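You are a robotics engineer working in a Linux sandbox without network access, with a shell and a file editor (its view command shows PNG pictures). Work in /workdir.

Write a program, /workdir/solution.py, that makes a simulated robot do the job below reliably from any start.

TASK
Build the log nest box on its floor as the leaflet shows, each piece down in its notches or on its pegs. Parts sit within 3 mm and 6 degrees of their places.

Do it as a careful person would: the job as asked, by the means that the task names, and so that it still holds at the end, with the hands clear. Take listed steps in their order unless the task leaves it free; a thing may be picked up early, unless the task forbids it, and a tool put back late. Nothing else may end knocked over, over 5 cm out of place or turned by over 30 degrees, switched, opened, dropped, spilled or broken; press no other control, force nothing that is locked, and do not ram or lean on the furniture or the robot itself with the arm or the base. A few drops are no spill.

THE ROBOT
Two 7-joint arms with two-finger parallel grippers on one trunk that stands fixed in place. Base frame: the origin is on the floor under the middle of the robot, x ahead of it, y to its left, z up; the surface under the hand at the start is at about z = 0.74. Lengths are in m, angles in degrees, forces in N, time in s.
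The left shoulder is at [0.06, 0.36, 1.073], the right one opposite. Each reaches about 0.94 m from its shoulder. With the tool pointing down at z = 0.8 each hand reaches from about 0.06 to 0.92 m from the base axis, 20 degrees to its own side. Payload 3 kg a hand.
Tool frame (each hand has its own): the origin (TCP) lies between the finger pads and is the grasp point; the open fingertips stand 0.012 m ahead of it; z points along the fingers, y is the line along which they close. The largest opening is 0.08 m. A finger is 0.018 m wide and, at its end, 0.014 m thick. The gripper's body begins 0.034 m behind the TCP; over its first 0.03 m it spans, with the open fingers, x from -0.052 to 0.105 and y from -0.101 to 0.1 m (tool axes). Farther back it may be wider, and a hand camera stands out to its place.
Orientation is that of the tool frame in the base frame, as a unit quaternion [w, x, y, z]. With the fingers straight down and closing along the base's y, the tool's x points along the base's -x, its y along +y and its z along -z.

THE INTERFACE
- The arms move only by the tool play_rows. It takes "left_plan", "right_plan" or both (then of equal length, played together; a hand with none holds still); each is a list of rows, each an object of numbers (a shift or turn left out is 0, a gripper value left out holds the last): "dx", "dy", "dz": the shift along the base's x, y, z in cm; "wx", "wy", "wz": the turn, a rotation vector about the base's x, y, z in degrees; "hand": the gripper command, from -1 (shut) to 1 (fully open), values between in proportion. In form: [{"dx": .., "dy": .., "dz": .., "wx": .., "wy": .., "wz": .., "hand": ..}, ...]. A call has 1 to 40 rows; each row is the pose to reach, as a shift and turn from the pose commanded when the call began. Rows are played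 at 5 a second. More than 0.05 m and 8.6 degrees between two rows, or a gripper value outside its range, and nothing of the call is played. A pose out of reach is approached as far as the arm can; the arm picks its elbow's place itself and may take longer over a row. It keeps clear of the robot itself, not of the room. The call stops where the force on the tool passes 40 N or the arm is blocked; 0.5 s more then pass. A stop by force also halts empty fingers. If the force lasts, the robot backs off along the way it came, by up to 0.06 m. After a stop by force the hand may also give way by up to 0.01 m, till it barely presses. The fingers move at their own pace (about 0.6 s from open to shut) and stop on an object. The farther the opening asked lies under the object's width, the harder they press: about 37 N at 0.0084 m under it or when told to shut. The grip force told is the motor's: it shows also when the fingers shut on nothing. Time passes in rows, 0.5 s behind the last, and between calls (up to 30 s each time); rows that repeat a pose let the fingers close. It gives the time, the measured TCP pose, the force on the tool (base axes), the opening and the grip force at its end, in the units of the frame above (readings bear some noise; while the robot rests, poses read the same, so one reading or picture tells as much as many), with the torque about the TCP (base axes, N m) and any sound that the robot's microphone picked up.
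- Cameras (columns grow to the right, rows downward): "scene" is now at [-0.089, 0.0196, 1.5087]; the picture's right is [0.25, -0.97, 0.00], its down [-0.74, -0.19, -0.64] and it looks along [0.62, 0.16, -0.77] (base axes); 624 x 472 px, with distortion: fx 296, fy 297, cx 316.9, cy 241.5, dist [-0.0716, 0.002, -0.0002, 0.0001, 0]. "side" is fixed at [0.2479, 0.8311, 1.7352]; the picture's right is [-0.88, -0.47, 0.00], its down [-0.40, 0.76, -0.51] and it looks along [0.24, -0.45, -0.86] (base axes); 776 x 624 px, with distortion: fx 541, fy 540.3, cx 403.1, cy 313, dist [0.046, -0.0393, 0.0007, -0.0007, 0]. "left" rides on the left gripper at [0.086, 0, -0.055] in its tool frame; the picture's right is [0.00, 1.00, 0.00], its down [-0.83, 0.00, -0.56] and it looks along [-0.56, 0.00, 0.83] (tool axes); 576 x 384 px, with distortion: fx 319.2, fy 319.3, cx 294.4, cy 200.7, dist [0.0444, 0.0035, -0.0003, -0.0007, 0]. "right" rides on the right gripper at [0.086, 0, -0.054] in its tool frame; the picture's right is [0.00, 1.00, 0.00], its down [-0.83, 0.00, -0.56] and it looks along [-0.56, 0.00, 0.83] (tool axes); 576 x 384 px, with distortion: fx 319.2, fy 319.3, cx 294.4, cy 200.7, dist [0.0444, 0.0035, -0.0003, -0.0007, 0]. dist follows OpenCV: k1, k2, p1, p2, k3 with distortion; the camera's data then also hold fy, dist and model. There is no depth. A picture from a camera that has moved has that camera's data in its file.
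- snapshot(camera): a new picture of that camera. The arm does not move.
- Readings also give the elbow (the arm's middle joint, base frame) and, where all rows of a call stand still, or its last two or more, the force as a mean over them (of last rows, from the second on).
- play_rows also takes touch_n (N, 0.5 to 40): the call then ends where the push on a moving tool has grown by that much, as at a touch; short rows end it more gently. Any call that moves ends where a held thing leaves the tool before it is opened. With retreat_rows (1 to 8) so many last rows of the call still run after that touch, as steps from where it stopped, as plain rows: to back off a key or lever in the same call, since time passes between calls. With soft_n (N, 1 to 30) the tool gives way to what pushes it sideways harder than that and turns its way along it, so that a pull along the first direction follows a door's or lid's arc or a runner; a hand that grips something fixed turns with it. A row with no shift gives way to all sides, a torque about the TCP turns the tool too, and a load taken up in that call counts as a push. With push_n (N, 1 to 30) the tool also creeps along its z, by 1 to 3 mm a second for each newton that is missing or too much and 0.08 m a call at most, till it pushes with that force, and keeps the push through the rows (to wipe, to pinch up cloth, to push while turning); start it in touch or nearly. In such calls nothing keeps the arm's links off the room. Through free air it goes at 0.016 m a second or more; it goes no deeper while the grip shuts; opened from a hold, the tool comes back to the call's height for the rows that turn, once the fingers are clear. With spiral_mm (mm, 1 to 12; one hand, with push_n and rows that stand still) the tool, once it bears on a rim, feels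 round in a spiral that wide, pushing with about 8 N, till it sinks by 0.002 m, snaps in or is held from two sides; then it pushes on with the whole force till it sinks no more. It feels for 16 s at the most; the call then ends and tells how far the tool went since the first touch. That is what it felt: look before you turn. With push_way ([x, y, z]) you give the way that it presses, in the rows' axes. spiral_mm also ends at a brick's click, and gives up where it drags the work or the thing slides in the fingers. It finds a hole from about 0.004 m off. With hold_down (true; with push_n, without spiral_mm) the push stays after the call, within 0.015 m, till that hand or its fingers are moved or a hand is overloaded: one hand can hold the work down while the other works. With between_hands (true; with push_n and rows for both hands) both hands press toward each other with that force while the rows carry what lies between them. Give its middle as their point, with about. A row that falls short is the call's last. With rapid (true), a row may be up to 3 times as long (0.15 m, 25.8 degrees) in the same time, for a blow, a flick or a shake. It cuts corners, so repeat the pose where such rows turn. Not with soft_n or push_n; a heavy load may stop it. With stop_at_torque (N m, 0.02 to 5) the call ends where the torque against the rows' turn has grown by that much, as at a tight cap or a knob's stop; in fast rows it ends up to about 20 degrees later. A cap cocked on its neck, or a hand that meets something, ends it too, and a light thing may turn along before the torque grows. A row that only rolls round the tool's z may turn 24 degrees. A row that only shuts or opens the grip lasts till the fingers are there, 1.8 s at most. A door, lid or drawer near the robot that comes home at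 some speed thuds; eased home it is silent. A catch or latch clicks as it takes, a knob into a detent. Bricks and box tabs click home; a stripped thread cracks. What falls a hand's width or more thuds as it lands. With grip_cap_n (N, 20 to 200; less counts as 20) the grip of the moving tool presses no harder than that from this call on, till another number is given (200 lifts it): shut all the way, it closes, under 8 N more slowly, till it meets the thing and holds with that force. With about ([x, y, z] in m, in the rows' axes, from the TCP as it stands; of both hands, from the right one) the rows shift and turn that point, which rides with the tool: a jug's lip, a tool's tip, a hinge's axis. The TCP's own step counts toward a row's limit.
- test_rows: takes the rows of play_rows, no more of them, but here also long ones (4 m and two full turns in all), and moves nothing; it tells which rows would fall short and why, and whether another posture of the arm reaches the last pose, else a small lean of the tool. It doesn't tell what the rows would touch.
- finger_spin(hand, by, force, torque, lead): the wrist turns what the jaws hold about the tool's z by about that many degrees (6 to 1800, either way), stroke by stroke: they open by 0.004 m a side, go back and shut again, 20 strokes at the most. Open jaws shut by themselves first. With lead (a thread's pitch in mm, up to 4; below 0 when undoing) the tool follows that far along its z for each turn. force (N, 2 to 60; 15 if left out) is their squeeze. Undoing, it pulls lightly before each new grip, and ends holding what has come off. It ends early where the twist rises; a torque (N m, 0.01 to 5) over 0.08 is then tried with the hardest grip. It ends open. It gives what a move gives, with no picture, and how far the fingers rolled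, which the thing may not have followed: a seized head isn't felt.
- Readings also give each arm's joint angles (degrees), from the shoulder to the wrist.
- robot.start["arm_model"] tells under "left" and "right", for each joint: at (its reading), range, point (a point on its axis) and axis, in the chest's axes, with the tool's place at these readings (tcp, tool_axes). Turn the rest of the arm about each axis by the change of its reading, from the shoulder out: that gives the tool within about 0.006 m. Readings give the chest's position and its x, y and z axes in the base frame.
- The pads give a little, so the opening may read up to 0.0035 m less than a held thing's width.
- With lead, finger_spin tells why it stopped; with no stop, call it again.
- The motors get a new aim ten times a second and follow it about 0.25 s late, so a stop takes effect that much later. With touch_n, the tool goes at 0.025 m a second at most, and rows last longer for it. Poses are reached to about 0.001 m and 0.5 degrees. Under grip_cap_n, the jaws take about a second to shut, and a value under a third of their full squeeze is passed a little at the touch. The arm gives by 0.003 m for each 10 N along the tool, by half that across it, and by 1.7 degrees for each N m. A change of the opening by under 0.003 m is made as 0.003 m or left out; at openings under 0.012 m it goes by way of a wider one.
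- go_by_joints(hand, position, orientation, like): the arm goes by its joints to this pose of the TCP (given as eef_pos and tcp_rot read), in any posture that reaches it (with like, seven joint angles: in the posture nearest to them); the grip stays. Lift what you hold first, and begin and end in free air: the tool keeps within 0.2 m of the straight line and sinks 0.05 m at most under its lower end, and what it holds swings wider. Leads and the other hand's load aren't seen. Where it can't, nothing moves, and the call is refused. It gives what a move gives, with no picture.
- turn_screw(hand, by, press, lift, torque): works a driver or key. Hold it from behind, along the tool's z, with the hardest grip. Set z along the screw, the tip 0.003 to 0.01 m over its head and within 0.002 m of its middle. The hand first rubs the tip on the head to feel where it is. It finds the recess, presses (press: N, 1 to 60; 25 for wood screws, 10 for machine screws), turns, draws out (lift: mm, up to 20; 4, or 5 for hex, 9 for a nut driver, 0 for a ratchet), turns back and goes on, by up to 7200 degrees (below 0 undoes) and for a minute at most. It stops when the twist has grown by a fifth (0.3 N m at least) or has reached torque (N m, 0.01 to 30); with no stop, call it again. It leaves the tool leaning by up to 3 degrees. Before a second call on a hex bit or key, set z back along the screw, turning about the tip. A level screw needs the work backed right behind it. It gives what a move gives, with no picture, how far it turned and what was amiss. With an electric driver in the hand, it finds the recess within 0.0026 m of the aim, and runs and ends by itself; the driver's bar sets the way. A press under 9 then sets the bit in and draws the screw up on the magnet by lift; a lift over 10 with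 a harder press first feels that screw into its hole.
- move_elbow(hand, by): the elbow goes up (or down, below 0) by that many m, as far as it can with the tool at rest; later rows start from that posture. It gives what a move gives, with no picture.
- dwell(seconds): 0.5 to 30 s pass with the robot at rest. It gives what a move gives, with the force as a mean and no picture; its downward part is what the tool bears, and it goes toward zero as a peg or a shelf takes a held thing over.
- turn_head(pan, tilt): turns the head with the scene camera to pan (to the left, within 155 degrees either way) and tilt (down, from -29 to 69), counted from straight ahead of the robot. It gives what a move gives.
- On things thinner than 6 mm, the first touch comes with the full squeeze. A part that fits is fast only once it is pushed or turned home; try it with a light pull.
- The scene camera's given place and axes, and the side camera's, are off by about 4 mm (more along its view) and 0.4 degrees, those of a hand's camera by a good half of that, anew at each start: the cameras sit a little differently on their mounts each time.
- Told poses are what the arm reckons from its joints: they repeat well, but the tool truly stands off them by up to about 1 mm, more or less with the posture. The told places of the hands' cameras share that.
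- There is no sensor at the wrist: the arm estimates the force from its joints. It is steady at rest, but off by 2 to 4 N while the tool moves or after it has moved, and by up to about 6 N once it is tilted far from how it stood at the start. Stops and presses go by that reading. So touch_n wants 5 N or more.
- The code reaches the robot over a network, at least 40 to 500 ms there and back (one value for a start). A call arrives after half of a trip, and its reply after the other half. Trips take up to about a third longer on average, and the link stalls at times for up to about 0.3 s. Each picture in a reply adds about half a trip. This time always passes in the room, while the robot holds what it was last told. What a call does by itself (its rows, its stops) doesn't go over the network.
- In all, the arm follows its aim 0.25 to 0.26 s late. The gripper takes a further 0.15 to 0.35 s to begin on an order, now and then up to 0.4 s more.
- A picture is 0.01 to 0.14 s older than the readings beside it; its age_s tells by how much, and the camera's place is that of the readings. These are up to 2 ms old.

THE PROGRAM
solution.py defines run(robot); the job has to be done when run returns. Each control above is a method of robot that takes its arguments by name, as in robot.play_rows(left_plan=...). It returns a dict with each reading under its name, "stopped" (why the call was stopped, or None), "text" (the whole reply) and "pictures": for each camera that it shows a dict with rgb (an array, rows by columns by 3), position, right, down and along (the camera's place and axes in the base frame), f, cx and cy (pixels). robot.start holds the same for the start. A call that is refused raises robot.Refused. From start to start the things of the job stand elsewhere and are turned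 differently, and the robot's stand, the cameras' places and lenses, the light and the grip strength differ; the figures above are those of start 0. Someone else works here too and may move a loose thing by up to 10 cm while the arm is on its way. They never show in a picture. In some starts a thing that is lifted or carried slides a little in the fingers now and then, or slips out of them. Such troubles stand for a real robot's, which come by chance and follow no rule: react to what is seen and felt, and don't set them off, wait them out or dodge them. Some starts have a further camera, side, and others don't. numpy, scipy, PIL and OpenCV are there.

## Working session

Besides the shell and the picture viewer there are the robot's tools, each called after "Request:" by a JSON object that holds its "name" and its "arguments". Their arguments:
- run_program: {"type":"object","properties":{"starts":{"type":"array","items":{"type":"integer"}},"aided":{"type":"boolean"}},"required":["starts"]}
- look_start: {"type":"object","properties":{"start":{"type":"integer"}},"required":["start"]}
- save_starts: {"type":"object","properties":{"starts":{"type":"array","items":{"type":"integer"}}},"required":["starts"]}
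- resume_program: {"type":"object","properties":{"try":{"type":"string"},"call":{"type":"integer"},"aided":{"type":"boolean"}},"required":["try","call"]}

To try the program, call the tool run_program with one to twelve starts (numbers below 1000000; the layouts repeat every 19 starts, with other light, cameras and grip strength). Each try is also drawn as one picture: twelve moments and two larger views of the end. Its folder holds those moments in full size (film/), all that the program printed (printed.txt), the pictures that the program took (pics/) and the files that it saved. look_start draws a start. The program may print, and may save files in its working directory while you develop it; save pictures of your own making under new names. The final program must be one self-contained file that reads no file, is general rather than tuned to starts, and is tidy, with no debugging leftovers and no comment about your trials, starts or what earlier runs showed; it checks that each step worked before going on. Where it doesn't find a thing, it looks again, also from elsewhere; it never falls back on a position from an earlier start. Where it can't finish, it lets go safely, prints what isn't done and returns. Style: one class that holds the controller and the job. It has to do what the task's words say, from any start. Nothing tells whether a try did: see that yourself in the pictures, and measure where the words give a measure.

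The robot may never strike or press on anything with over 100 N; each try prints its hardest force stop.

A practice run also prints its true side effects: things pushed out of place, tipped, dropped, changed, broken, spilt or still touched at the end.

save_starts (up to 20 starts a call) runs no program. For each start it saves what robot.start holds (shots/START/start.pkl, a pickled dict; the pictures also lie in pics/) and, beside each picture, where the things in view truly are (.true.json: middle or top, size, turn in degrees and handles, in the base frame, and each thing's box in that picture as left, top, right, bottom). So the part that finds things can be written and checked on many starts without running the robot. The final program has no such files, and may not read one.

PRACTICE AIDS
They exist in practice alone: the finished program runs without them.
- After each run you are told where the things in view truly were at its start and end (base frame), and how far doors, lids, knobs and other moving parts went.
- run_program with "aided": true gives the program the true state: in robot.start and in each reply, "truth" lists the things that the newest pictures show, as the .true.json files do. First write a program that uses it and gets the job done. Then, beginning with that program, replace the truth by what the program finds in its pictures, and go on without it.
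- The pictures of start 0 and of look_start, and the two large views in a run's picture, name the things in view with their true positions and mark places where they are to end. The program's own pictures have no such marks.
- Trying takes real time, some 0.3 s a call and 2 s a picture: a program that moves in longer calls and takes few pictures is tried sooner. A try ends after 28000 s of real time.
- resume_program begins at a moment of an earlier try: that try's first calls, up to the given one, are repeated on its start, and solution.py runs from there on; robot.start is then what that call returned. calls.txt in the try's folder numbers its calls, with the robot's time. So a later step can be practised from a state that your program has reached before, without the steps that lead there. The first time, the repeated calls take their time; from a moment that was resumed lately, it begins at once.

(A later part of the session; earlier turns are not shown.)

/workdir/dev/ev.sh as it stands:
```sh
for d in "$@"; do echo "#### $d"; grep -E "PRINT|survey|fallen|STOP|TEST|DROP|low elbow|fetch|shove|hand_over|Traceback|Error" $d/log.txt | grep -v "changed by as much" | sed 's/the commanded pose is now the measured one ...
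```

Request:
{"name": "run_program", "arguments": {"starts": [82,83,84,85,86,87,88,90,91,92,93,94]}}

```text
start 82: the program ran to its end; ended at 1098 s after 551 calls; force stops 0; side effects: none; picture: runs/043_start82/film.png
truly, at the start (base frame, m): nest box floor middle [0.531, 0.176, 0.755], turned -175.0 degrees; long notched log middle [0.422, 0.382, 0.751], turned -83.0 degrees; long notched log middle [0.483, 0.389, 0.751], turned -85.0 degrees; short notched log middle [0.481, -0.032, 0.751], turned -82.0 degrees; short notched log middle [0.51, -0.327, 0.751], turned -21.0 degrees; long notched log middle [0.531, 0.4, 0.751], turned -90.0 degrees; long notched log middle [0.591, 0.395, 0.751], turned -91.0 degrees; short notched log middle [0.539, -0.042, 0.751], turned -94.0 degrees; short notched log middle [0.593, -0.055, 0.751], turned -93.0 degrees; long notched log middle [0.635, 0.385, 0.751], turned -90.0 degrees; long notched log middle [0.686, 0.364, 0.751], turned 95.0 degrees; short notched log middle [0.641, -0.026, 0.751], turned -88.0 degrees; short notched log middle [0.689, -0.063, 0.751], turned -93.0 degrees; long notched log middle [0.634, 0.536, 0.751], turned -179.0 degrees; long notched log middle [0.798, 0.391, 0.751], turned 58.0 degrees; holed gable middle [0.596, -0.171, 0.771], turned -89.0 degrees
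truly, at the end (base frame, m): nest box floor middle [0.531, 0.176, 0.755], turned -175.0 degrees; long notched log middle [0.535, 0.128, 0.771], turned 5.0 degrees; long notched log middle [0.527, 0.223, 0.793], turned 5.0 degrees; short notched log middle [0.465, 0.17, 0.782], turned -85.0 degrees; short notched log middle [0.597, 0.182, 0.827], turned -85.0 degrees; long notched log middle [0.535, 0.128, 0.815], turned -175.0 degrees; long notched log middle [0.535, 0.128, 0.838], turned -175.0 degrees; short notched log middle [0.597, 0.182, 0.782], turned -85.0 degrees; short notched log middle [0.465, 0.17, 0.804], turned -85.0 degrees; long notched log middle [0.526, 0.224, 0.838], turned 5.0 degrees; long notched log middle [0.527, 0.224, 0.815], turned 5.0 degrees; short notched log middle [0.597, 0.182, 0.804], turned -85.0 degrees; short notched log middle [0.465, 0.17, 0.827], turned -85.0 degrees; long notched log middle [0.527, 0.224, 0.771], turned -175.0 degrees; long notched log middle [0.535, 0.128, 0.793], turned 5.0 degrees; holed gable middle [0.596, 0.182, 0.869], turned -175.0 degrees
[58] Piece 2: the left hand met something.
[128] Piece 4: the short log left the fingers.
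[167] Piece 4: the short log left the fingers.
[374] Piece 13: the long log left the fingers.
[551] The nest box is built.
built 20 real 1250

start 83: the program ran to its end; ended at 920 s after 437 calls; force stops 0; side effects: none; picture: runs/043_start83/film.png
truly, at the start (base frame, m): nest box floor middle [0.404, 0.238, 0.755], turned 91.0 degrees; long notched log middle [0.262, 0.513, 0.751], turned -91.0 degrees; long notched log middle [0.321, 0.486, 0.751], turned -91.0 degrees; short notched log middle [0.263, 0.102, 0.751], turned 102.0 degrees; short notched log middle [0.318, 0.022, 0.751], turned -91.0 degrees; long notched log middle [0.368, 0.477, 0.751], turned -92.0 degrees; long notched log middle [0.436, 0.498, 0.751], turned -91.0 degrees; short notched log middle [0.395, -0.267, 0.751], turned 3.0 degrees; short notched log middle [0.41, 0.023, 0.751], turned -63.0 degrees; long notched log middle [0.483, 0.507, 0.751], turned -86.0 degrees; long notched log middle [0.531, 0.424, 0.751], turned -91.0 degrees; short notched log middle [0.485, 0.035, 0.751], turned -90.0 degrees; short notched log middle [0.535, 0.035, 0.751], turned -90.0 degrees; long notched log middle [0.591, 0.466, 0.751], turned -78.0 degrees; long notched log middle [0.682, 0.452, 0.751], turned 84.0 degrees; holed gable middle [0.66, -0.174, 0.771], turned -91.0 degrees
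truly, at the end (base frame, m): nest box floor middle [0.404, 0.238, 0.755], turned 91.0 degrees; long notched log middle [0.452, 0.238, 0.838], turned -89.0 degrees; long notched log middle [0.356, 0.236, 0.815], turned 91.0 degrees; short notched log middle [0.403, 0.303, 0.827], turned 1.0 degrees; short notched log middle [0.405, 0.171, 0.827], turned -179.0 degrees; long notched log middle [0.452, 0.238, 0.815], turned -89.0 degrees; long notched log middle [0.452, 0.239, 0.793], turned 91.0 degrees; short notched log middle [0.403, 0.304, 0.804], turned 1.0 degrees; short notched log middle [0.406, 0.172, 0.782], turned 1.0 degrees; long notched log middle [0.356, 0.237, 0.793], turned 91.0 degrees; long notched log middle [0.452, 0.239, 0.771], turned 91.0 degrees; short notched log middle [0.403, 0.304, 0.782], turned 1.0 degrees; short notched log middle [0.405, 0.172, 0.804], turned 1.0 degrees; long notched log middle [0.356, 0.236, 0.771], turned -89.0 degrees; long notched log middle [0.356, 0.236, 0.838], turned -89.0 degrees; holed gable middle [0.403, 0.303, 0.869], turned -89.0 degrees
[75] Piece 3: the left hand met something.
[437] The nest box is built.
built 20 real 1062

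start 84: the program ran to its end; ended at 1168 s after 526 calls; force stops 0; side effects: none; picture: runs/043_start84/film.png
truly, at the start (base frame, m): nest box floor middle [0.597, 0.28, 0.755], turned -174.0 degrees; long notched log middle [0.425, 0.55, 0.751], turned -81.0 degrees; long notched log middle [0.497, 0.534, 0.751], turned -90.0 degrees; short notched log middle [0.425, 0.168, 0.751], turned 79.0 degrees; short notched log middle [0.531, 0.073, 0.751], turned -77.0 degrees; long notched log middle [0.535, 0.535, 0.751], turned -90.0 degrees; long notched log middle [0.629, 0.495, 0.751], turned -88.0 degrees; short notched log middle [0.715, -0.157, 0.751], turned -29.0 degrees; short notched log middle [0.592, 0.076, 0.751], turned -90.0 degrees; long notched log middle [0.754, 0.706, 0.751], turned 84.0 degrees; long notched log middle [0.696, 0.55, 0.751], turned -85.0 degrees; short notched log middle [0.637, 0.066, 0.751], turned -88.0 degrees; short notched log middle [0.707, 0.088, 0.751], turned -83.0 degrees; long notched log middle [0.606, 0.705, 0.751], turned -9.0 degrees; long notched log middle [0.877, 0.628, 0.751], turned 98.0 degrees; holed gable middle [0.531, -0.073, 0.771], turned -61.0 degrees
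truly, at the end (base frame, m): nest box floor middle [0.597, 0.28, 0.755], turned -174.0 degrees; long notched log middle [0.602, 0.232, 0.793], turned -174.0 degrees; long notched log middle [0.602, 0.233, 0.838], turned -174.0 degrees; short notched log middle [0.532, 0.273, 0.782], turned 96.0 degrees; short notched log middle [0.663, 0.287, 0.782], turned -84.0 degrees; long notched log middle [0.592, 0.328, 0.838], turned 6.0 degrees; long notched log middle [0.602, 0.232, 0.771], turned -174.0 degrees; short notched log middle [0.662, 0.287, 0.827], turned -84.0 degrees; short notched log middle [0.663, 0.287, 0.804], turned -84.0 degrees; long notched log middle [0.602, 0.233, 0.815], turned 6.0 degrees; long notched log middle [0.592, 0.328, 0.793], turned -174.0 degrees; short notched log middle [0.531, 0.273, 0.827], turned -84.0 degrees; short notched log middle [0.531, 0.273, 0.804], turned -84.0 degrees; long notched log middle [0.592, 0.328, 0.771], turned 6.0 degrees; long notched log middle [0.592, 0.328, 0.815], turned 6.0 degrees; holed gable middle [0.663, 0.287, 0.869], turned -174.0 degrees
[95] Piece 4: the short log does not sit in the fingers as it should.
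[103] Piece 4: the short log does not lie as expected.
[307] Piece 13: the left hand met something.
[354] Piece 13: a long log is no longer where it was.
[526] The nest box is built.
built 20 real 1231

start 85: the program ran to its end; ended at 885 s after 420 calls; force stops 0; side effects: none; picture: runs/043_start85/film.png
truly, at the start (base frame, m): nest box floor middle [0.5, 0.134, 0.755], turned -169.0 degrees; long notched log middle [0.373, 0.391, 0.751], turned -84.0 degrees; long notched log middle [0.438, 0.349, 0.751], turned -95.0 degrees; short notched log middle [0.359, -0.166, 0.751], turned 101.0 degrees; short notched log middle [0.495, -0.216, 0.751], turned 175.0 degrees; long notched log middle [0.513, 0.394, 0.751], turned -102.0 degrees; long notched log middle [0.788, 0.367, 0.751], turned -86.0 degrees; short notched log middle [0.456, -0.058, 0.751], turned -62.0 degrees; short notched log middle [0.544, -0.062, 0.751], turned -88.0 degrees; long notched log middle [0.587, 0.382, 0.751], turned -94.0 degrees; long notched log middle [0.639, 0.389, 0.751], turned -91.0 degrees; short notched log middle [0.585, -0.065, 0.751], turned -90.0 degrees; short notched log middle [0.644, -0.066, 0.751], turned -101.0 degrees; long notched log middle [0.68, 0.371, 0.751], turned -89.0 degrees; long notched log middle [0.732, 0.402, 0.751], turned -93.0 degrees; holed gable middle [0.54, -0.269, 0.771], turned -92.0 degrees
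truly, at the end (base frame, m): nest box floor middle [0.5, 0.134, 0.755], turned -169.0 degrees; long notched log middle [0.508, 0.087, 0.815], turned -169.0 degrees; long notched log middle [0.509, 0.087, 0.771], turned 11.0 degrees; short notched log middle [0.565, 0.146, 0.782], turned 101.0 degrees; short notched log middle [0.564, 0.146, 0.827], turned -79.0 degrees; long notched log middle [0.491, 0.181, 0.771], turned -169.0 degrees; long notched log middle [0.491, 0.181, 0.838], turned 11.0 degrees; short notched log middle [0.435, 0.122, 0.782], turned -79.0 degrees; short notched log middle [0.435, 0.122, 0.827], turned -79.0 degrees; long notched log middle [0.509, 0.087, 0.793], turned -169.0 degrees; long notched log middle [0.508, 0.087, 0.838], turned -169.0 degrees; short notched log middle [0.565, 0.147, 0.804], turned -79.0 degrees; short notched log middle [0.435, 0.122, 0.804], turned -79.0 degrees; long notched log middle [0.491, 0.181, 0.815], turned -169.0 degrees; long notched log middle [0.491, 0.181, 0.793], turned 11.0 degrees; holed gable middle [0.564, 0.146, 0.869], turned 11.0 degrees
[118] Piece 6: the left hand met something.
[420] The nest box is built.
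built 20 real 1013

start 86: the program ran to its end; ended at 1163 s after 511 calls; force stops 1, the hardest at 46 N; side effects: none; picture: runs/043_start86/film.png
truly, at the start (base frame, m): nest box floor middle [0.579, 0.116, 0.755], turned 177.0 degrees; long notched log middle [0.425, 0.164, 0.751], turned -85.0 degrees; long notched log middle [0.477, 0.32, 0.751], turned -86.0 degrees; short notched log middle [0.407, -0.132, 0.751], turned -90.0 degrees; short notched log middle [0.49, -0.129, 0.751], turned -85.0 degrees; long notched log middle [0.534, 0.323, 0.751], turned -85.0 degrees; long notched log middle [0.585, 0.335, 0.751], turned -90.0 degrees; short notched log middle [0.538, -0.069, 0.751], turned -91.0 degrees; short notched log middle [0.587, -0.099, 0.751], turned -90.0 degrees; long notched log middle [0.627, 0.372, 0.751], turned -89.0 degrees; long notched log middle [0.679, 0.365, 0.751], turned -96.0 degrees; short notched log middle [0.629, -0.129, 0.751], turned -91.0 degrees; short notched log middle [0.704, -0.152, 0.751], turned -92.0 degrees; long notched log middle [0.734, 0.304, 0.751], turned -88.0 degrees; long notched log middle [0.814, 0.354, 0.751], turned -104.0 degrees; holed gable middle [0.526, -0.361, 0.771], turned -169.0 degrees
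truly, at the end (base frame, m): nest box floor middle [0.579, 0.116, 0.755], turned 177.0 degrees; long notched log middle [0.582, 0.164, 0.771], turned -3.0 degrees; long notched log middle [0.576, 0.068, 0.771], turned -3.0 degrees; short notched log middle [0.645, 0.112, 0.782], turned -93.0 degrees; short notched log middle [0.645, 0.112, 0.804], turned -93.0 degrees; long notched log middle [0.576, 0.068, 0.793], turned -3.0 degrees; long notched log middle [0.576, 0.068, 0.815], turned 177.0 degrees; short notched log middle [0.513, 0.12, 0.782], turned -93.0 degrees; short notched log middle [0.645, 0.112, 0.827], turned -93.0 degrees; long notched log middle [0.582, 0.163, 0.838], turned -3.0 degrees; long notched log middle [0.582, 0.164, 0.815], turned -3.0 degrees; short notched log middle [0.513, 0.119, 0.827], turned -93.0 degrees; short notched log middle [0.513, 0.12, 0.804], turned -93.0 degrees; long notched log middle [0.582, 0.164, 0.793], turned -3.0 degrees; long notched log middle [0.577, 0.068, 0.838], turned 177.0 degrees; holed gable middle [0.645, 0.112, 0.869], turned -3.0 degrees
[108] Piece 5: the left hand met something.
[332] Piece 15: the gable does not sit in its place.
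[379] Piece 15: the right hand did not get where it should.
[511] The nest box is built.
built 20 real 1300

start 87: the program ran to its end; ended at 862 s after 391 calls; force stops 0; side effects: none; picture: runs/043_start87/film.png
truly, at the start (base frame, m): nest box floor middle [0.423, 0.147, 0.755], turned 92.0 degrees; long notched log middle [0.321, 0.393, 0.751], turned -92.0 degrees; long notched log middle [0.379, 0.401, 0.751], turned -84.0 degrees; short notched log middle [0.343, -0.06, 0.751], turned -90.0 degrees; short notched log middle [0.398, -0.077, 0.751], turned -90.0 degrees; long notched log middle [0.436, 0.423, 0.751], turned -84.0 degrees; long notched log middle [0.488, 0.396, 0.751], turned -93.0 degrees; short notched log middle [0.464, -0.074, 0.751], turned -89.0 degrees; short notched log middle [0.297, -0.032, 0.751], turned -92.0 degrees; long notched log middle [0.541, 0.401, 0.751], turned -92.0 degrees; long notched log middle [0.593, 0.414, 0.751], turned -89.0 degrees; short notched log middle [0.79, -0.111, 0.751], turned 84.0 degrees; short notched log middle [0.452, -0.369, 0.751], turned 55.0 degrees; long notched log middle [0.647, 0.402, 0.751], turned -99.0 degrees; long notched log middle [0.752, 0.491, 0.751], turned 90.0 degrees; holed gable middle [0.528, -0.137, 0.771], turned -180.0 degrees
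truly, at the end (base frame, m): nest box floor middle [0.423, 0.147, 0.755], turned 92.0 degrees; long notched log middle [0.471, 0.149, 0.838], turned -88.0 degrees; long notched log middle [0.375, 0.145, 0.815], turned 92.0 degrees; short notched log middle [0.426, 0.081, 0.804], turned -178.0 degrees; short notched log middle [0.426, 0.081, 0.782], turned 2.0 degrees; long notched log middle [0.471, 0.149, 0.771], turned -88.0 degrees; long notched log middle [0.375, 0.145, 0.771], turned 92.0 degrees; short notched log middle [0.421, 0.213, 0.782], turned 2.0 degrees; short notched log middle [0.421, 0.213, 0.804], turned 2.0 degrees; long notched log middle [0.471, 0.148, 0.793], turned 92.0 degrees; long notched log middle [0.375, 0.145, 0.793], turned -88.0 degrees; short notched log middle [0.426, 0.081, 0.827], turned 2.0 degrees; short notched log middle [0.421, 0.213, 0.827], turned 2.0 degrees; long notched log middle [0.471, 0.149, 0.815], turned 92.0 degrees; long notched log middle [0.375, 0.146, 0.838], turned 92.0 degrees; holed gable middle [0.421, 0.213, 0.869], turned -88.0 degrees
[391] The nest box is built.
built 20 real 998

start 88: the program ran to its end; ended at 981 s after 433 calls; force stops 0; side effects: none; picture: runs/043_start88/film.png
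truly, at the start (base frame, m): nest box floor middle [0.474, 0.168, 0.755], turned -179.0 degrees; long notched log middle [0.338, 0.372, 0.751], turned -91.0 degrees; long notched log middle [0.391, 0.416, 0.751], turned -94.0 degrees; short notched log middle [0.326, 0.006, 0.751], turned -92.0 degrees; short notched log middle [0.391, -0.011, 0.751], turned -94.0 degrees; long notched log middle [0.445, 0.437, 0.751], turned -90.0 degrees; long notched log middle [0.49, 0.418, 0.751], turned -90.0 degrees; short notched log middle [0.435, -0.015, 0.751], turned -90.0 degrees; short notched log middle [0.485, -0.011, 0.751], turned -95.0 degrees; long notched log middle [0.537, 0.45, 0.751], turned -85.0 degrees; long notched log middle [0.594, 0.445, 0.751], turned -88.0 degrees; short notched log middle [0.665, -0.047, 0.751], turned 61.0 degrees; short notched log middle [0.557, -0.011, 0.751], turned -85.0 degrees; long notched log middle [0.64, 0.384, 0.751], turned -88.0 degrees; long notched log middle [0.693, 0.416, 0.751], turned -94.0 degrees; holed gable middle [0.383, -0.287, 0.771], turned 46.0 degrees
truly, at the end (base frame, m): nest box floor middle [0.474, 0.168, 0.755], turned -179.0 degrees; long notched log middle [0.473, 0.216, 0.771], turned -179.0 degrees; long notched log middle [0.475, 0.12, 0.771], turned -179.0 degrees; short notched log middle [0.54, 0.17, 0.782], turned -89.0 degrees; short notched log middle [0.54, 0.17, 0.827], turned -89.0 degrees; long notched log middle [0.475, 0.121, 0.815], turned -179.0 degrees; long notched log middle [0.473, 0.216, 0.793], turned -179.0 degrees; short notched log middle [0.408, 0.168, 0.827], turned -89.0 degrees; short notched log middle [0.408, 0.167, 0.804], turned -89.0 degrees; long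 notched log middle [0.475, 0.121, 0.793], turned -179.0 degrees; long notched log middle [0.475, 0.121, 0.838], turned -179.0 degrees; short notched log middle [0.54, 0.17, 0.804], turned 91.0 degrees; short notched log middle [0.408, 0.167, 0.782], turned -89.0 degrees; long notched log middle [0.473, 0.217, 0.815], turned -179.0 degrees; long notched log middle [0.473, 0.217, 0.838], turned 1.0 degrees; holed gable middle [0.408, 0.167, 0.869], turned 1.0 degrees
[43] Piece 1: the left hand met something.
[433] The nest box is built.
built 20 real 1092

start 90: the program ran to its end; ended at 1364 s after 676 calls; force stops 0; side effects: none; picture: runs/043_start90/film.png
truly, at the start (base frame, m): nest box floor middle [0.352, 0.156, 0.755], turned 77.0 degrees; long notched log middle [0.277, 0.41, 0.751], turned -97.0 degrees; long notched log middle [0.335, 0.387, 0.751], turned -85.0 degrees; short notched log middle [0.281, -0.104, 0.751], turned 79.0 degrees; short notched log middle [0.335, -0.065, 0.751], turned -90.0 degrees; long notched log middle [0.385, 0.385, 0.751], turned -90.0 degrees; long notched log middle [0.435, 0.385, 0.751], turned -90.0 degrees; short notched log middle [0.382, -0.061, 0.751], turned -88.0 degrees; short notched log middle [0.446, -0.092, 0.751], turned -89.0 degrees; long notched log middle [0.479, 0.393, 0.751], turned -91.0 degrees; long notched log middle [0.533, 0.374, 0.751], turned -87.0 degrees; short notched log middle [0.485, -0.065, 0.751], turned -90.0 degrees; short notched log middle [0.531, -0.074, 0.751], turned -93.0 degrees; long notched log middle [0.578, 0.42, 0.751], turned -92.0 degrees; long notched log middle [0.763, 0.439, 0.751], turned -37.0 degrees; holed gable middle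 [0.573, -0.227, 0.771], turned -100.0 degrees
truly, at the end (base frame, m): nest box floor middle [0.352, 0.156, 0.755], turned 77.0 degrees; long notched log middle [0.399, 0.146, 0.771], turned -103.0 degrees; long notched log middle [0.306, 0.166, 0.771], turned -103.0 degrees; short notched log middle [0.338, 0.091, 0.782], turned 167.0 degrees; short notched log middle [0.367, 0.22, 0.782], turned -13.0 degrees; long notched log middle [0.399, 0.145, 0.793], turned -103.0 degrees; long notched log middle [0.306, 0.167, 0.838], turned -102.0 degrees; short notched log middle [0.367, 0.22, 0.804], turned -13.0 degrees; short notched log middle [0.339, 0.092, 0.827], turned -12.0 degrees; long notched log middle [0.306, 0.166, 0.815], turned -102.0 degrees; long notched log middle [0.4, 0.146, 0.815], turned 78.0 degrees; short notched log middle [0.367, 0.221, 0.827], turned -12.0 degrees; short notched log middle [0.338, 0.091, 0.804], turned 167.0 degrees; long notched log middle [0.306, 0.166, 0.793], turned -103.0 degrees; long notched log middle [0.4, 0.146, 0.838], turned -102.0 degrees; holed gable middle [0.367, 0.221, 0.869], turned -102.0 degrees
[93] Piece 4: the short log left the fingers.
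[265] Piece 11: the short log left the fingers.
[306] Piece 11: the short log left the fingers.
[419] Piece 13: the long log left the fingers.
[458] Piece 13: the long log left the fingers.
[497] Piece 13: the long log left the fingers.
[676] The nest box is built.
built 20 real 1436

start 91: the program ran to its end; ended at 919 s after 386 calls; force stops 0; side effects: none; picture: runs/043_start91/film.png
truly, at the start (base frame, m): nest box floor middle [0.506, 0.141, 0.755], turned 162.0 degrees; long notched log middle [0.373, 0.386, 0.751], turned -91.0 degrees; long notched log middle [0.428, 0.386, 0.751], turned -93.0 degrees; short notched log middle [0.381, -0.075, 0.751], turned -85.0 degrees; short notched log middle [0.438, -0.075, 0.751], turned -88.0 degrees; long notched log middle [0.482, 0.366, 0.751], turned -87.0 degrees; long notched log middle [0.542, 0.388, 0.751], turned -91.0 degrees; short notched log middle [0.485, -0.065, 0.751], turned -90.0 degrees; short notched log middle [0.549, -0.077, 0.751], turned -90.0 degrees; long notched log middle [0.589, 0.41, 0.751], turned -90.0 degrees; long notched log middle [0.633, 0.398, 0.751], turned -89.0 degrees; short notched log middle [0.661, -0.32, 0.751], turned 76.0 degrees; short notched log middle [0.624, -0.074, 0.751], turned -112.0 degrees; long notched log middle [0.677, 0.365, 0.751], turned -87.0 degrees; long notched log middle [0.844, 0.347, 0.751], turned -165.0 degrees; holed gable middle [0.458, -0.222, 0.771], turned -108.0 degrees
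truly, at the end (base frame, m): nest box floor middle [0.506, 0.141, 0.755], turned 162.0 degrees; long notched log middle [0.491, 0.096, 0.793], turned -18.0 degrees; long notched log middle [0.491, 0.096, 0.771], turned -18.0 degrees; short notched log middle [0.569, 0.121, 0.804], turned -108.0 degrees; short notched log middle [0.443, 0.162, 0.827], turned -108.0 degrees; long notched log middle [0.521, 0.187, 0.771], turned 162.0 degrees; long notched log middle [0.521, 0.187, 0.793], turned 162.0 degrees; short notched log middle [0.568, 0.121, 0.827], turned -108.0 degrees; short notched log middle [0.569, 0.121, 0.782], turned -108.0 degrees; long notched log middle [0.521, 0.187, 0.838], turned 162.0 degrees; long notched log middle [0.491, 0.096, 0.815], turned 162.0 degrees; short notched log middle [0.443, 0.162, 0.804], turned 72.0 degrees; short notched log middle [0.443, 0.162, 0.782], turned -108.0 degrees; long notched log middle [0.521, 0.187, 0.815], turned 162.0 degrees; long notched log middle [0.49, 0.096, 0.838], turned 162.0 degrees; holed gable middle [0.443, 0.162, 0.869], turned -18.0 degrees
[386] The nest box is built.
built 20 real 1041

start 92: the program ran to its end; ended at 951 s after 428 calls; force stops 0; side effects: none; picture: runs/043_start92/film.png
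truly, at the start (base frame, m): nest box floor middle [0.517, 0.168, 0.755], turned 174.0 degrees; long notched log middle [0.375, 0.504, 0.751], turned -93.0 degrees; long notched log middle [0.424, 0.385, 0.751], turned -89.0 degrees; short notched log middle [0.365, -0.042, 0.751], turned -91.0 degrees; short notched log middle [0.474, -0.055, 0.751], turned 103.0 degrees; long notched log middle [0.469, 0.394, 0.751], turned -93.0 degrees; long notched log middle [0.524, 0.422, 0.751], turned -88.0 degrees; short notched log middle [0.577, -0.36, 0.751], turned 80.0 degrees; short notched log middle [0.545, -0.061, 0.751], turned -88.0 degrees; long notched log middle [0.576, 0.426, 0.751], turned -84.0 degrees; long notched log middle [0.634, 0.401, 0.751], turned -95.0 degrees; short notched log middle [0.591, -0.037, 0.751], turned -92.0 degrees; short notched log middle [0.527, -0.168, 0.751], turned 177.0 degrees; long notched log middle [0.687, 0.39, 0.751], turned -93.0 degrees; long notched log middle [0.751, 0.357, 0.751], turned -85.0 degrees; holed gable middle [0.707, -0.109, 0.771], turned -67.0 degrees
truly, at the end (base frame, m): nest box floor middle [0.517, 0.168, 0.755], turned 174.0 degrees; long notched log middle [0.513, 0.121, 0.793], turned -6.0 degrees; long notched log middle [0.513, 0.12, 0.838], turned -6.0 degrees; short notched log middle [0.452, 0.175, 0.782], turned -96.0 degrees; short notched log middle [0.583, 0.162, 0.782], turned 85.0 degrees; long notched log middle [0.522, 0.216, 0.838], turned -6.0 degrees; long notched log middle [0.522, 0.216, 0.771], turned 174.0 degrees; short notched log middle [0.452, 0.175, 0.827], turned 84.0 degrees; short notched log middle [0.583, 0.162, 0.827], turned -96.0 degrees; long notched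 log middle [0.513, 0.121, 0.771], turned -6.0 degrees; long notched log middle [0.522, 0.216, 0.793], turned 174.0 degrees; short notched log middle [0.452, 0.175, 0.804], turned -96.0 degrees; short notched log middle [0.583, 0.162, 0.804], turned -96.0 degrees; long notched log middle [0.522, 0.216, 0.815], turned 174.0 degrees; long notched log middle [0.513, 0.121, 0.815], turned -6.0 degrees; holed gable middle [0.583, 0.161, 0.869], turned -6.0 degrees
[46] Piece 1: the long log left the fingers.
[428] The nest box is built.
built 20 real 1086

start 93: the program ran to its end; ended at 2700 s after 807 calls; force stops 0; side effects: none; picture: runs/043_start93/film.png
truly, at the start (base frame, m): nest box floor middle [0.571, 0.121, 0.755], turned -173.0 degrees; long notched log middle [0.417, 0.342, 0.751], turned -100.0 degrees; long notched log middle [0.479, 0.346, 0.751], turned -93.0 degrees; short notched log middle [0.434, -0.119, 0.751], turned -89.0 degrees; short notched log middle [0.485, -0.115, 0.751], turned -90.0 degrees; long notched log middle [0.531, 0.361, 0.751], turned 83.0 degrees; long notched log middle [0.585, 0.335, 0.751], turned -90.0 degrees; short notched log middle [0.501, -0.357, 0.751], turned -14.0 degrees; short notched log middle [0.621, -0.1, 0.751], turned -91.0 degrees; long notched log middle [0.647, 0.33, 0.751], turned -93.0 degrees; long notched log middle [0.694, 0.491, 0.751], turned 9.0 degrees; short notched log middle [0.555, -0.131, 0.751], turned 78.0 degrees; short notched log middle [0.686, -0.133, 0.751], turned -91.0 degrees; long notched log middle [0.755, 0.352, 0.751], turned -72.0 degrees; long notched log middle [0.835, 0.389, 0.751], turned -82.0 degrees; holed gable middle [0.499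, -0.245, 0.771], turned -88.0 degrees
truly, at the end (base frame, m): nest box floor middle [0.572, 0.12, 0.755], turned -173.0 degrees; long notched log middle [0.778, -0.186, 0.751], turned 149.0 degrees; long notched log middle [0.568, 0.166, 0.816], turned 7.0 degrees; short notched log middle [0.456, -0.099, 0.751], turned -90.0 degrees; short notched log middle [0.638, 0.127, 0.805], turned -83.0 degrees; long notched log middle [0.744, 0.333, 0.751], turned -60.0 degrees; long notched log middle [0.578, 0.072, 0.771], turned -173.0 degrees; short notched log middle [0.528, 0.404, 0.751], turned 0.0 degrees; short notched log middle [0.507, 0.112, 0.782], turned -83.0 degrees; long notched log middle [0.567, 0.168, 0.771], turned -173.0 degrees; long notched log middle [0.578, 0.072, 0.794], turned 7.0 degrees; short notched log middle [0.638, 0.127, 0.782], turned 97.0 degrees; short notched log middle [0.507, 0.111, 0.805], turned -83.0 degrees; long notched log middle [0.567, 0.167, 0.794], turned 7.0 degrees; long notched log middle [0.798, 0.463, 0.751], turned -31.0 degrees; holed gable middle [0.6, 0.477, 0.771], turned 90.0 degrees
[345] Piece 18: the left fingers did not close on their part.
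[385] Piece 18: found no gable that a hand can get at.
[447] Piece 18: found no long log that a hand can get at.
[522] Piece 18: found no short log that a hand can get at.
[624] Piece 18: the long log does not go down.
[735] Piece 18: the short log does not go down.
[807] Not built in: long log, short log, short log, long log, long log, short log, short log, long log, long log, gable, gable, ridge, roof, roof, chimney.
built 5 real 3909

start 94: the program ran to its end; ended at 1125 s after 558 calls; force stops 0; side effects: none; picture: runs/043_start94/film.png
truly, at the start (base frame, m): nest box floor middle [0.568, 0.19, 0.755], turned 168.0 degrees; long notched log middle [0.435, 0.414, 0.751], turned -95.0 degrees; long notched log middle [0.494, 0.45, 0.751], turned -89.0 degrees; short notched log middle [0.438, -0.011, 0.751], turned -86.0 degrees; short notched log middle [0.512, -0.016, 0.751], turned -89.0 degrees; long notched log middle [0.543, 0.416, 0.751], turned -93.0 degrees; long notched log middle [0.592, 0.416, 0.751], turned -90.0 degrees; short notched log middle [0.589, -0.279, 0.751], turned 0.0 degrees; short notched log middle [0.809, -0.061, 0.751], turned -87.0 degrees; long notched log middle [0.64, 0.422, 0.751], turned -86.0 degrees; long notched log middle [0.69, 0.427, 0.751], turned -93.0 degrees; short notched log middle [0.629, -0.1, 0.751], turned 86.0 degrees; short notched log middle [0.702, -0.03, 0.751], turned -83.0 degrees; long notched log middle [0.74, 0.435, 0.751], turned -90.0 degrees; long notched log middle [0.871, 0.445, 0.751], turned 94.0 degrees; holed gable middle [0.523, -0.167, 0.771], turned 128.0 degrees
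truly, at the end (base frame, m): nest box floor middle [0.568, 0.19, 0.755], turned 168.0 degrees; long notched log middle [0.578, 0.237, 0.771], turned 168.0 degrees; long notched log middle [0.578, 0.238, 0.815], turned 168.0 degrees; short notched log middle [0.504, 0.204, 0.782], turned -102.0 degrees; short notched log middle [0.633, 0.177, 0.782], turned -102.0 degrees; long notched log middle [0.559, 0.143, 0.793], turned -12.0 degrees; long notched log middle [0.559, 0.143, 0.771], turned 168.0 degrees; short notched log middle [0.504, 0.204, 0.804], turned 78.0 degrees; short notched log middle [0.504, 0.204, 0.827], turned -102.0 degrees; long notched log middle [0.578, 0.237, 0.793], turned -12.0 degrees; long notched log middle [0.559, 0.144, 0.815], turned 168.0 degrees; short notched log middle [0.633, 0.178, 0.827], turned 78.0 degrees; short notched log middle [0.633, 0.177, 0.804], turned -102.0 degrees; long notched log middle [0.578, 0.238, 0.838], turned 168.0 degrees; long notched log middle [0.558, 0.144, 0.838], turned 168.0 degrees; holed gable middle [0.633, 0.178, 0.869], turned -12.0 degrees
[244] Piece 12: the short log does not lie as expected.
[281] Piece 12: the gable left the fingers.
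[486] Piece 19: the roof left the fingers.
[558] The nest box is built.
built 20 real 1230
```

```bash
cd /workdir; bash dev/ev.sh runs/043_start93 | cut -c1-170 | head -40; echo; grep -A12 "== step 17" runs/043_start93/log.txt | head -30 | cut -c1-200; grep -A6 "== step 18" runs/043_start93/log.txt | head -12 | cut -c1-200
```

```text
#### runs/043_start93
[39 100s] survey house 0 [0.76 0.79 0.79 0.81] 102s
[345 861s] PRINT Piece 18: the left fingers did not close on their part.
[385 1003s] survey house 15 [0.85 0.89 0.9 ] 126s
[385 1003s] PRINT Piece 18: found no gable that a hand can get at.
[431 1256s] survey house 13 [0.64 0.87 0.89 0.89] 267s
[431 1256s] fallen ridge [569. 120.1 898.1 -0.6 1.5 8.1] askew 0.64
[434 1295s] == step 14 fetch left ridge [0.569 0.12 ] -> [0.576 0.332] cost 1.7 open 38 grip [-18. 0. 4.5 0. 0. 0. ] 1s
[447 1326s] PRINT Piece 18: found no long log that a hand can get at.
[493 1542s] survey house 11 [0.74 0.8 0.82 0.87] 306s
[493 1542s] fallen gable [634.8 127.8 838.1 -0.1 -0.2 97.5] askew 0.80
[493 1542s] fallen gable [503.6 110.4 837.9 0. 0.4 97.4] askew 0.74
[494 1542s] == step 12 fetch left gable [0.635 0.128] -> [0.6 0.476] cost 2.0 open 38 grip [ 0. 0. 51. 0. 0. 0.] 0s
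[509 1609s] == step 12 fetch right gable [0.504 0.11 ] -> [ 0.576 -0.172] cost 1.9 open 38 grip [ 0. 0. 51. 0. 0. 0.] 0s
[522 1642s] PRINT Piece 18: found no short log that a hand can get at.
[569 1860s] survey house 9 [0.7 0.72 0.76 0.84] 332s
[569 1860s] fallen short log [581.2 168.7 838.2 -1.7 0.1 7.4] askew 0.70
[569 1860s] fallen long log [575.1 71. 838.5 0.4 -0.1 7.4] askew 0.76
[570 1860s] == step 10 fetch left long log [0.575 0.071] -> [0.744 0.308] cost 3.2 open 38 grip [-18. 0. 4.5 0. 0. 0. ] 1s
[584 1921s] == step 10 fetch left short log [0.581 0.169] -> [0.816 0.452] cost 2.6 open 38 grip [-3. 0. 4.5 0. 0. 0. ] 1s
[624 2001s] PRINT Piece 18: the long log does not go down.
[680 2240s] survey house 7 [0.77 0.77 0.77 0.81] 395s
[680 2240s] fallen short log [638.9 125.9 827. 0.1 -0.2 96.4] askew 0.77
[680 2240s] fallen short log [507.5 111.2 827. -0.3 -0.2 96.5] askew 0.77
[681 2240s] == step 8 fetch left short log [0.639 0.126] -> [0.528 0.404] cost 3.3 open 38 grip [-14. 0. 4.5 0. 0. 0. ] 1s
[695 2302s] == step 8 fetch left short log [0.508 0.111] -> [ 0.48 -0.076] cost 2.8 open 38 grip [-3. 0. 4.5 0. 0. 0. ] 1s
[735 2378s] PRINT Piece 18: the short log does not go down.
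[791 2626s] survey house 5 [0.71 0.73 0.77 0.78] 353s
[791 2626s] fallen short log [596. 72.2 816.3 -1.3 0.1 6.7] askew 0.71
[791 2626s] fallen long log [567. 165.7 816.1 3.4 0.2 6.7] askew 0.73
[793 2661s] == step 6 fetch right short log [0.596 0.072] -> [ 0.792 -0.196] cost 3.8 open 38 grip [-3. 0. 4.5 0. 0. 0. ] 1s
[807 2700s] PRINT Not built in: long log, short log, short log, long log, long log, short log, short log, long log, long log, gable, gable, ridge, roof, roof, chimney.

[315 791s] == step 17 build_in right ridge [ 0.817 -0.189] -> [0.569 0.118] cost 7.7 open 38 grip [-18.    0.    4.5   0.    0.    0. ] 0s
[317 797s]    fit ridge [-0.1  0.9  0.1  0.  -0.  -0. ] like 0.86 agr 0.86 amt 318 rolled 0.63
[323 812s]    search ridge [ 1.3 -0.7 -1.5  0.1  0.8  0.8] agr 0.53
[323 812s]    fit floor [-0.  -0.1  0.3 -0.  -0.   0.1] like 0.69 agr 0.73 amt 840 
[325 815s]    search ridge [ 1.9 -0.6 -0.2  0.1 -0.1  0.5] agr 0.58
[325 815s]    fit floor [ 0.5  0.4  0.4  0.  -0.1  0. ] like 0.86 agr 0.77 amt 949 
[326 819s] STOP right stopped in row 13 (right hand): the force on the tool changed by as much as was asked; the commanded pose now lies on the row's line, as far along as the tool got [0.5496, 0.1172
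[326 819s]    lower short 3.20 dF [-2.1  0.   1. ] w 0.0213 err [-0.5 -0.2  3.3 -0.3 -0.3 -0.4]
[328 820s]    search ridge [-0.  -0.6  0.1  0.1 -0.3  0.7] agr 0.64
[328 820s]    fit floor [-0.  -0.1  0.4 -0.   0.  -0.1] like 0.55 agr 0.75 amt 986 
[329 825s] STOP right stopped in row 13 (right hand): the force on the tool changed by as much as was asked; the commanded pose now lies on the row's line, as far along as the tool got [0.5526, 0.1182
[329 825s]    lower short 6.30 dF [-0.2  0.9  1.9] w 0.0213 err [ 0.4  0.5  6.2 -0.1  0.4  0.1]
[331 826s]    search ridge [-0.2 -1.2  2.9  0.1 -1.7  0.4] agr 0.64
[340 849s] == step 18 build_in left roof [0.586 0.588] -> [0.576 0.066] cost 6.4 open 30 grip [ 0.   0.  19.5  0.   0.   0. ] 0s
[342 852s]    fit roof [ 0.4  0.3  0.3 -0.  -0.  -0. ] like 0.91 agr 0.95 amt 257 
[345 861s] PRINT Piece 18: the left fingers did not close on their part.
[385 1003s] survey from 347 house 15 {'chimney': 1, 'roof': 2} [0.85 0.89 0.9 ] 126s
[385 1003s] PRINT Piece 18: found no gable that a hand can get at.
[431 1256s] survey from 385 house 13 {'chimney': 1, 'roof': 2, 'ridge': 1} [0.64 0.87 0.89 0.89] 267s
[431 1256s]    fallen ridge [569.  120.1 898.1  -0.6   1.5   8.1] askew 0.64
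```

```bash
cd /workdir; awk '/== step 15/{p=1} /== step 16/{p=0} p' runs/043_start86/log.txt | sed 's/; the commanded pose.*got//' | cut -c1-230
```

```text
[318 698s] == step 15 build_in right gable [ 0.527 -0.36 ] -> [0.646 0.113] cost 6.9 open 38 grip [ 0.  0. 51.  0.  0.  0.] 0s
[320 702s]    fit gable [-0.2 -0.1  0.1 -0.   0.   0. ] like 0.93 agr 0.88 amt 206 
[326 717s]    search gable [ 0.7 -1.3 -2.   0.3  0.9  0.9] agr 0.78
[326 717s]    fit floor [-0.3  0.6  0.1  0.   0.   0.3] like 0.63 agr 0.68 amt 767 
[328 719s]    search gable [ 1.3 -0.8 -1.3  0.1  0.4  1.2] agr 0.79
[328 719s]    fit floor [-0.  -0.3  0.2  0.   0.  -0. ] like 0.64 agr 0.63 amt 772 
[329 723s]    lower short 2.28 dF [ 0.3 -3.9  5.3] w 0.0218 err [ 0.7 -0.6  2.3 -0.6 -0.3 -0.3]
[332 728s]    fit floor [-0.4  0.1 -0.   0.1  0.   0.1] like 0.78 agr 0.69 amt 951 
[332 728s]    fit gable [ 1.2  1.2  2.1 -0.3 -0.5 -0.2] like 0.43 agr 0.41 amt 226 
[332 728s] PRINT Piece 15: the gable does not sit in its place.
[364 806s] UNWIND right [-20.6, -21.0, -19.6, 135.8, -5.9, 80.2, 6.0]
[368 839s] survey from 332 house 14 {'chimney': 1, 'gable': 1, 'roof': 2, 'ridge': 1} [0.84 0.87 0.88 0.88] 81s
[370 866s] == step 15 build_in right gable [ 0.79  -0.367] -> [0.646 0.113] cost 7.2 open 38 grip [ 0.  0. 51.  0.  0.  0.] 0s
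[372 871s]    fit gable [ 0.   0.2  0.2 -0.   0.  -0. ] like 0.90 agr 0.83 amt 206 
[378 886s]    search gable [-1.8 -1.3 -1.8  0.7  1.9  0.7] agr 0.73
[378 886s]    fit floor [-0.5  0.2  0.   0.   0.  -0. ] like 0.54 agr 0.66 amt 772 
[379 888s] STOP right stopped in row 3 (right hand): the force on the tool passed its limit at 46 N (the readings are from after the stop); the commanded pose is now the measured one [0.65, 0.1125, 0.9543] [3.4, -0.3, 7.0] 0.0216 
[379 888s] PRINT Piece 15: the right hand did not get where it should.
[382 892s]    search gable [ 5.5 -0.1 -0.1 -0.  -4.6  0.2] agr 0.81
[384 898s]    lower short -0.48 dF [-1.  -2.   0.5] w 0.0221 err [ 0.1 -0.2 -0.5 -0.1  0.1 -0.4]
[387 902s]    fit gable [-0.3 -0.6  0.  -0.   0.  -0.6] like 0.93 agr 0.88 amt 222 
[417 944s] survey from 387 house 15 {'roof': 2, 'gable': 1, 'chimney': 1, 'ridge': 1} [0.8  0.83 0.87 0.88] 11s
```

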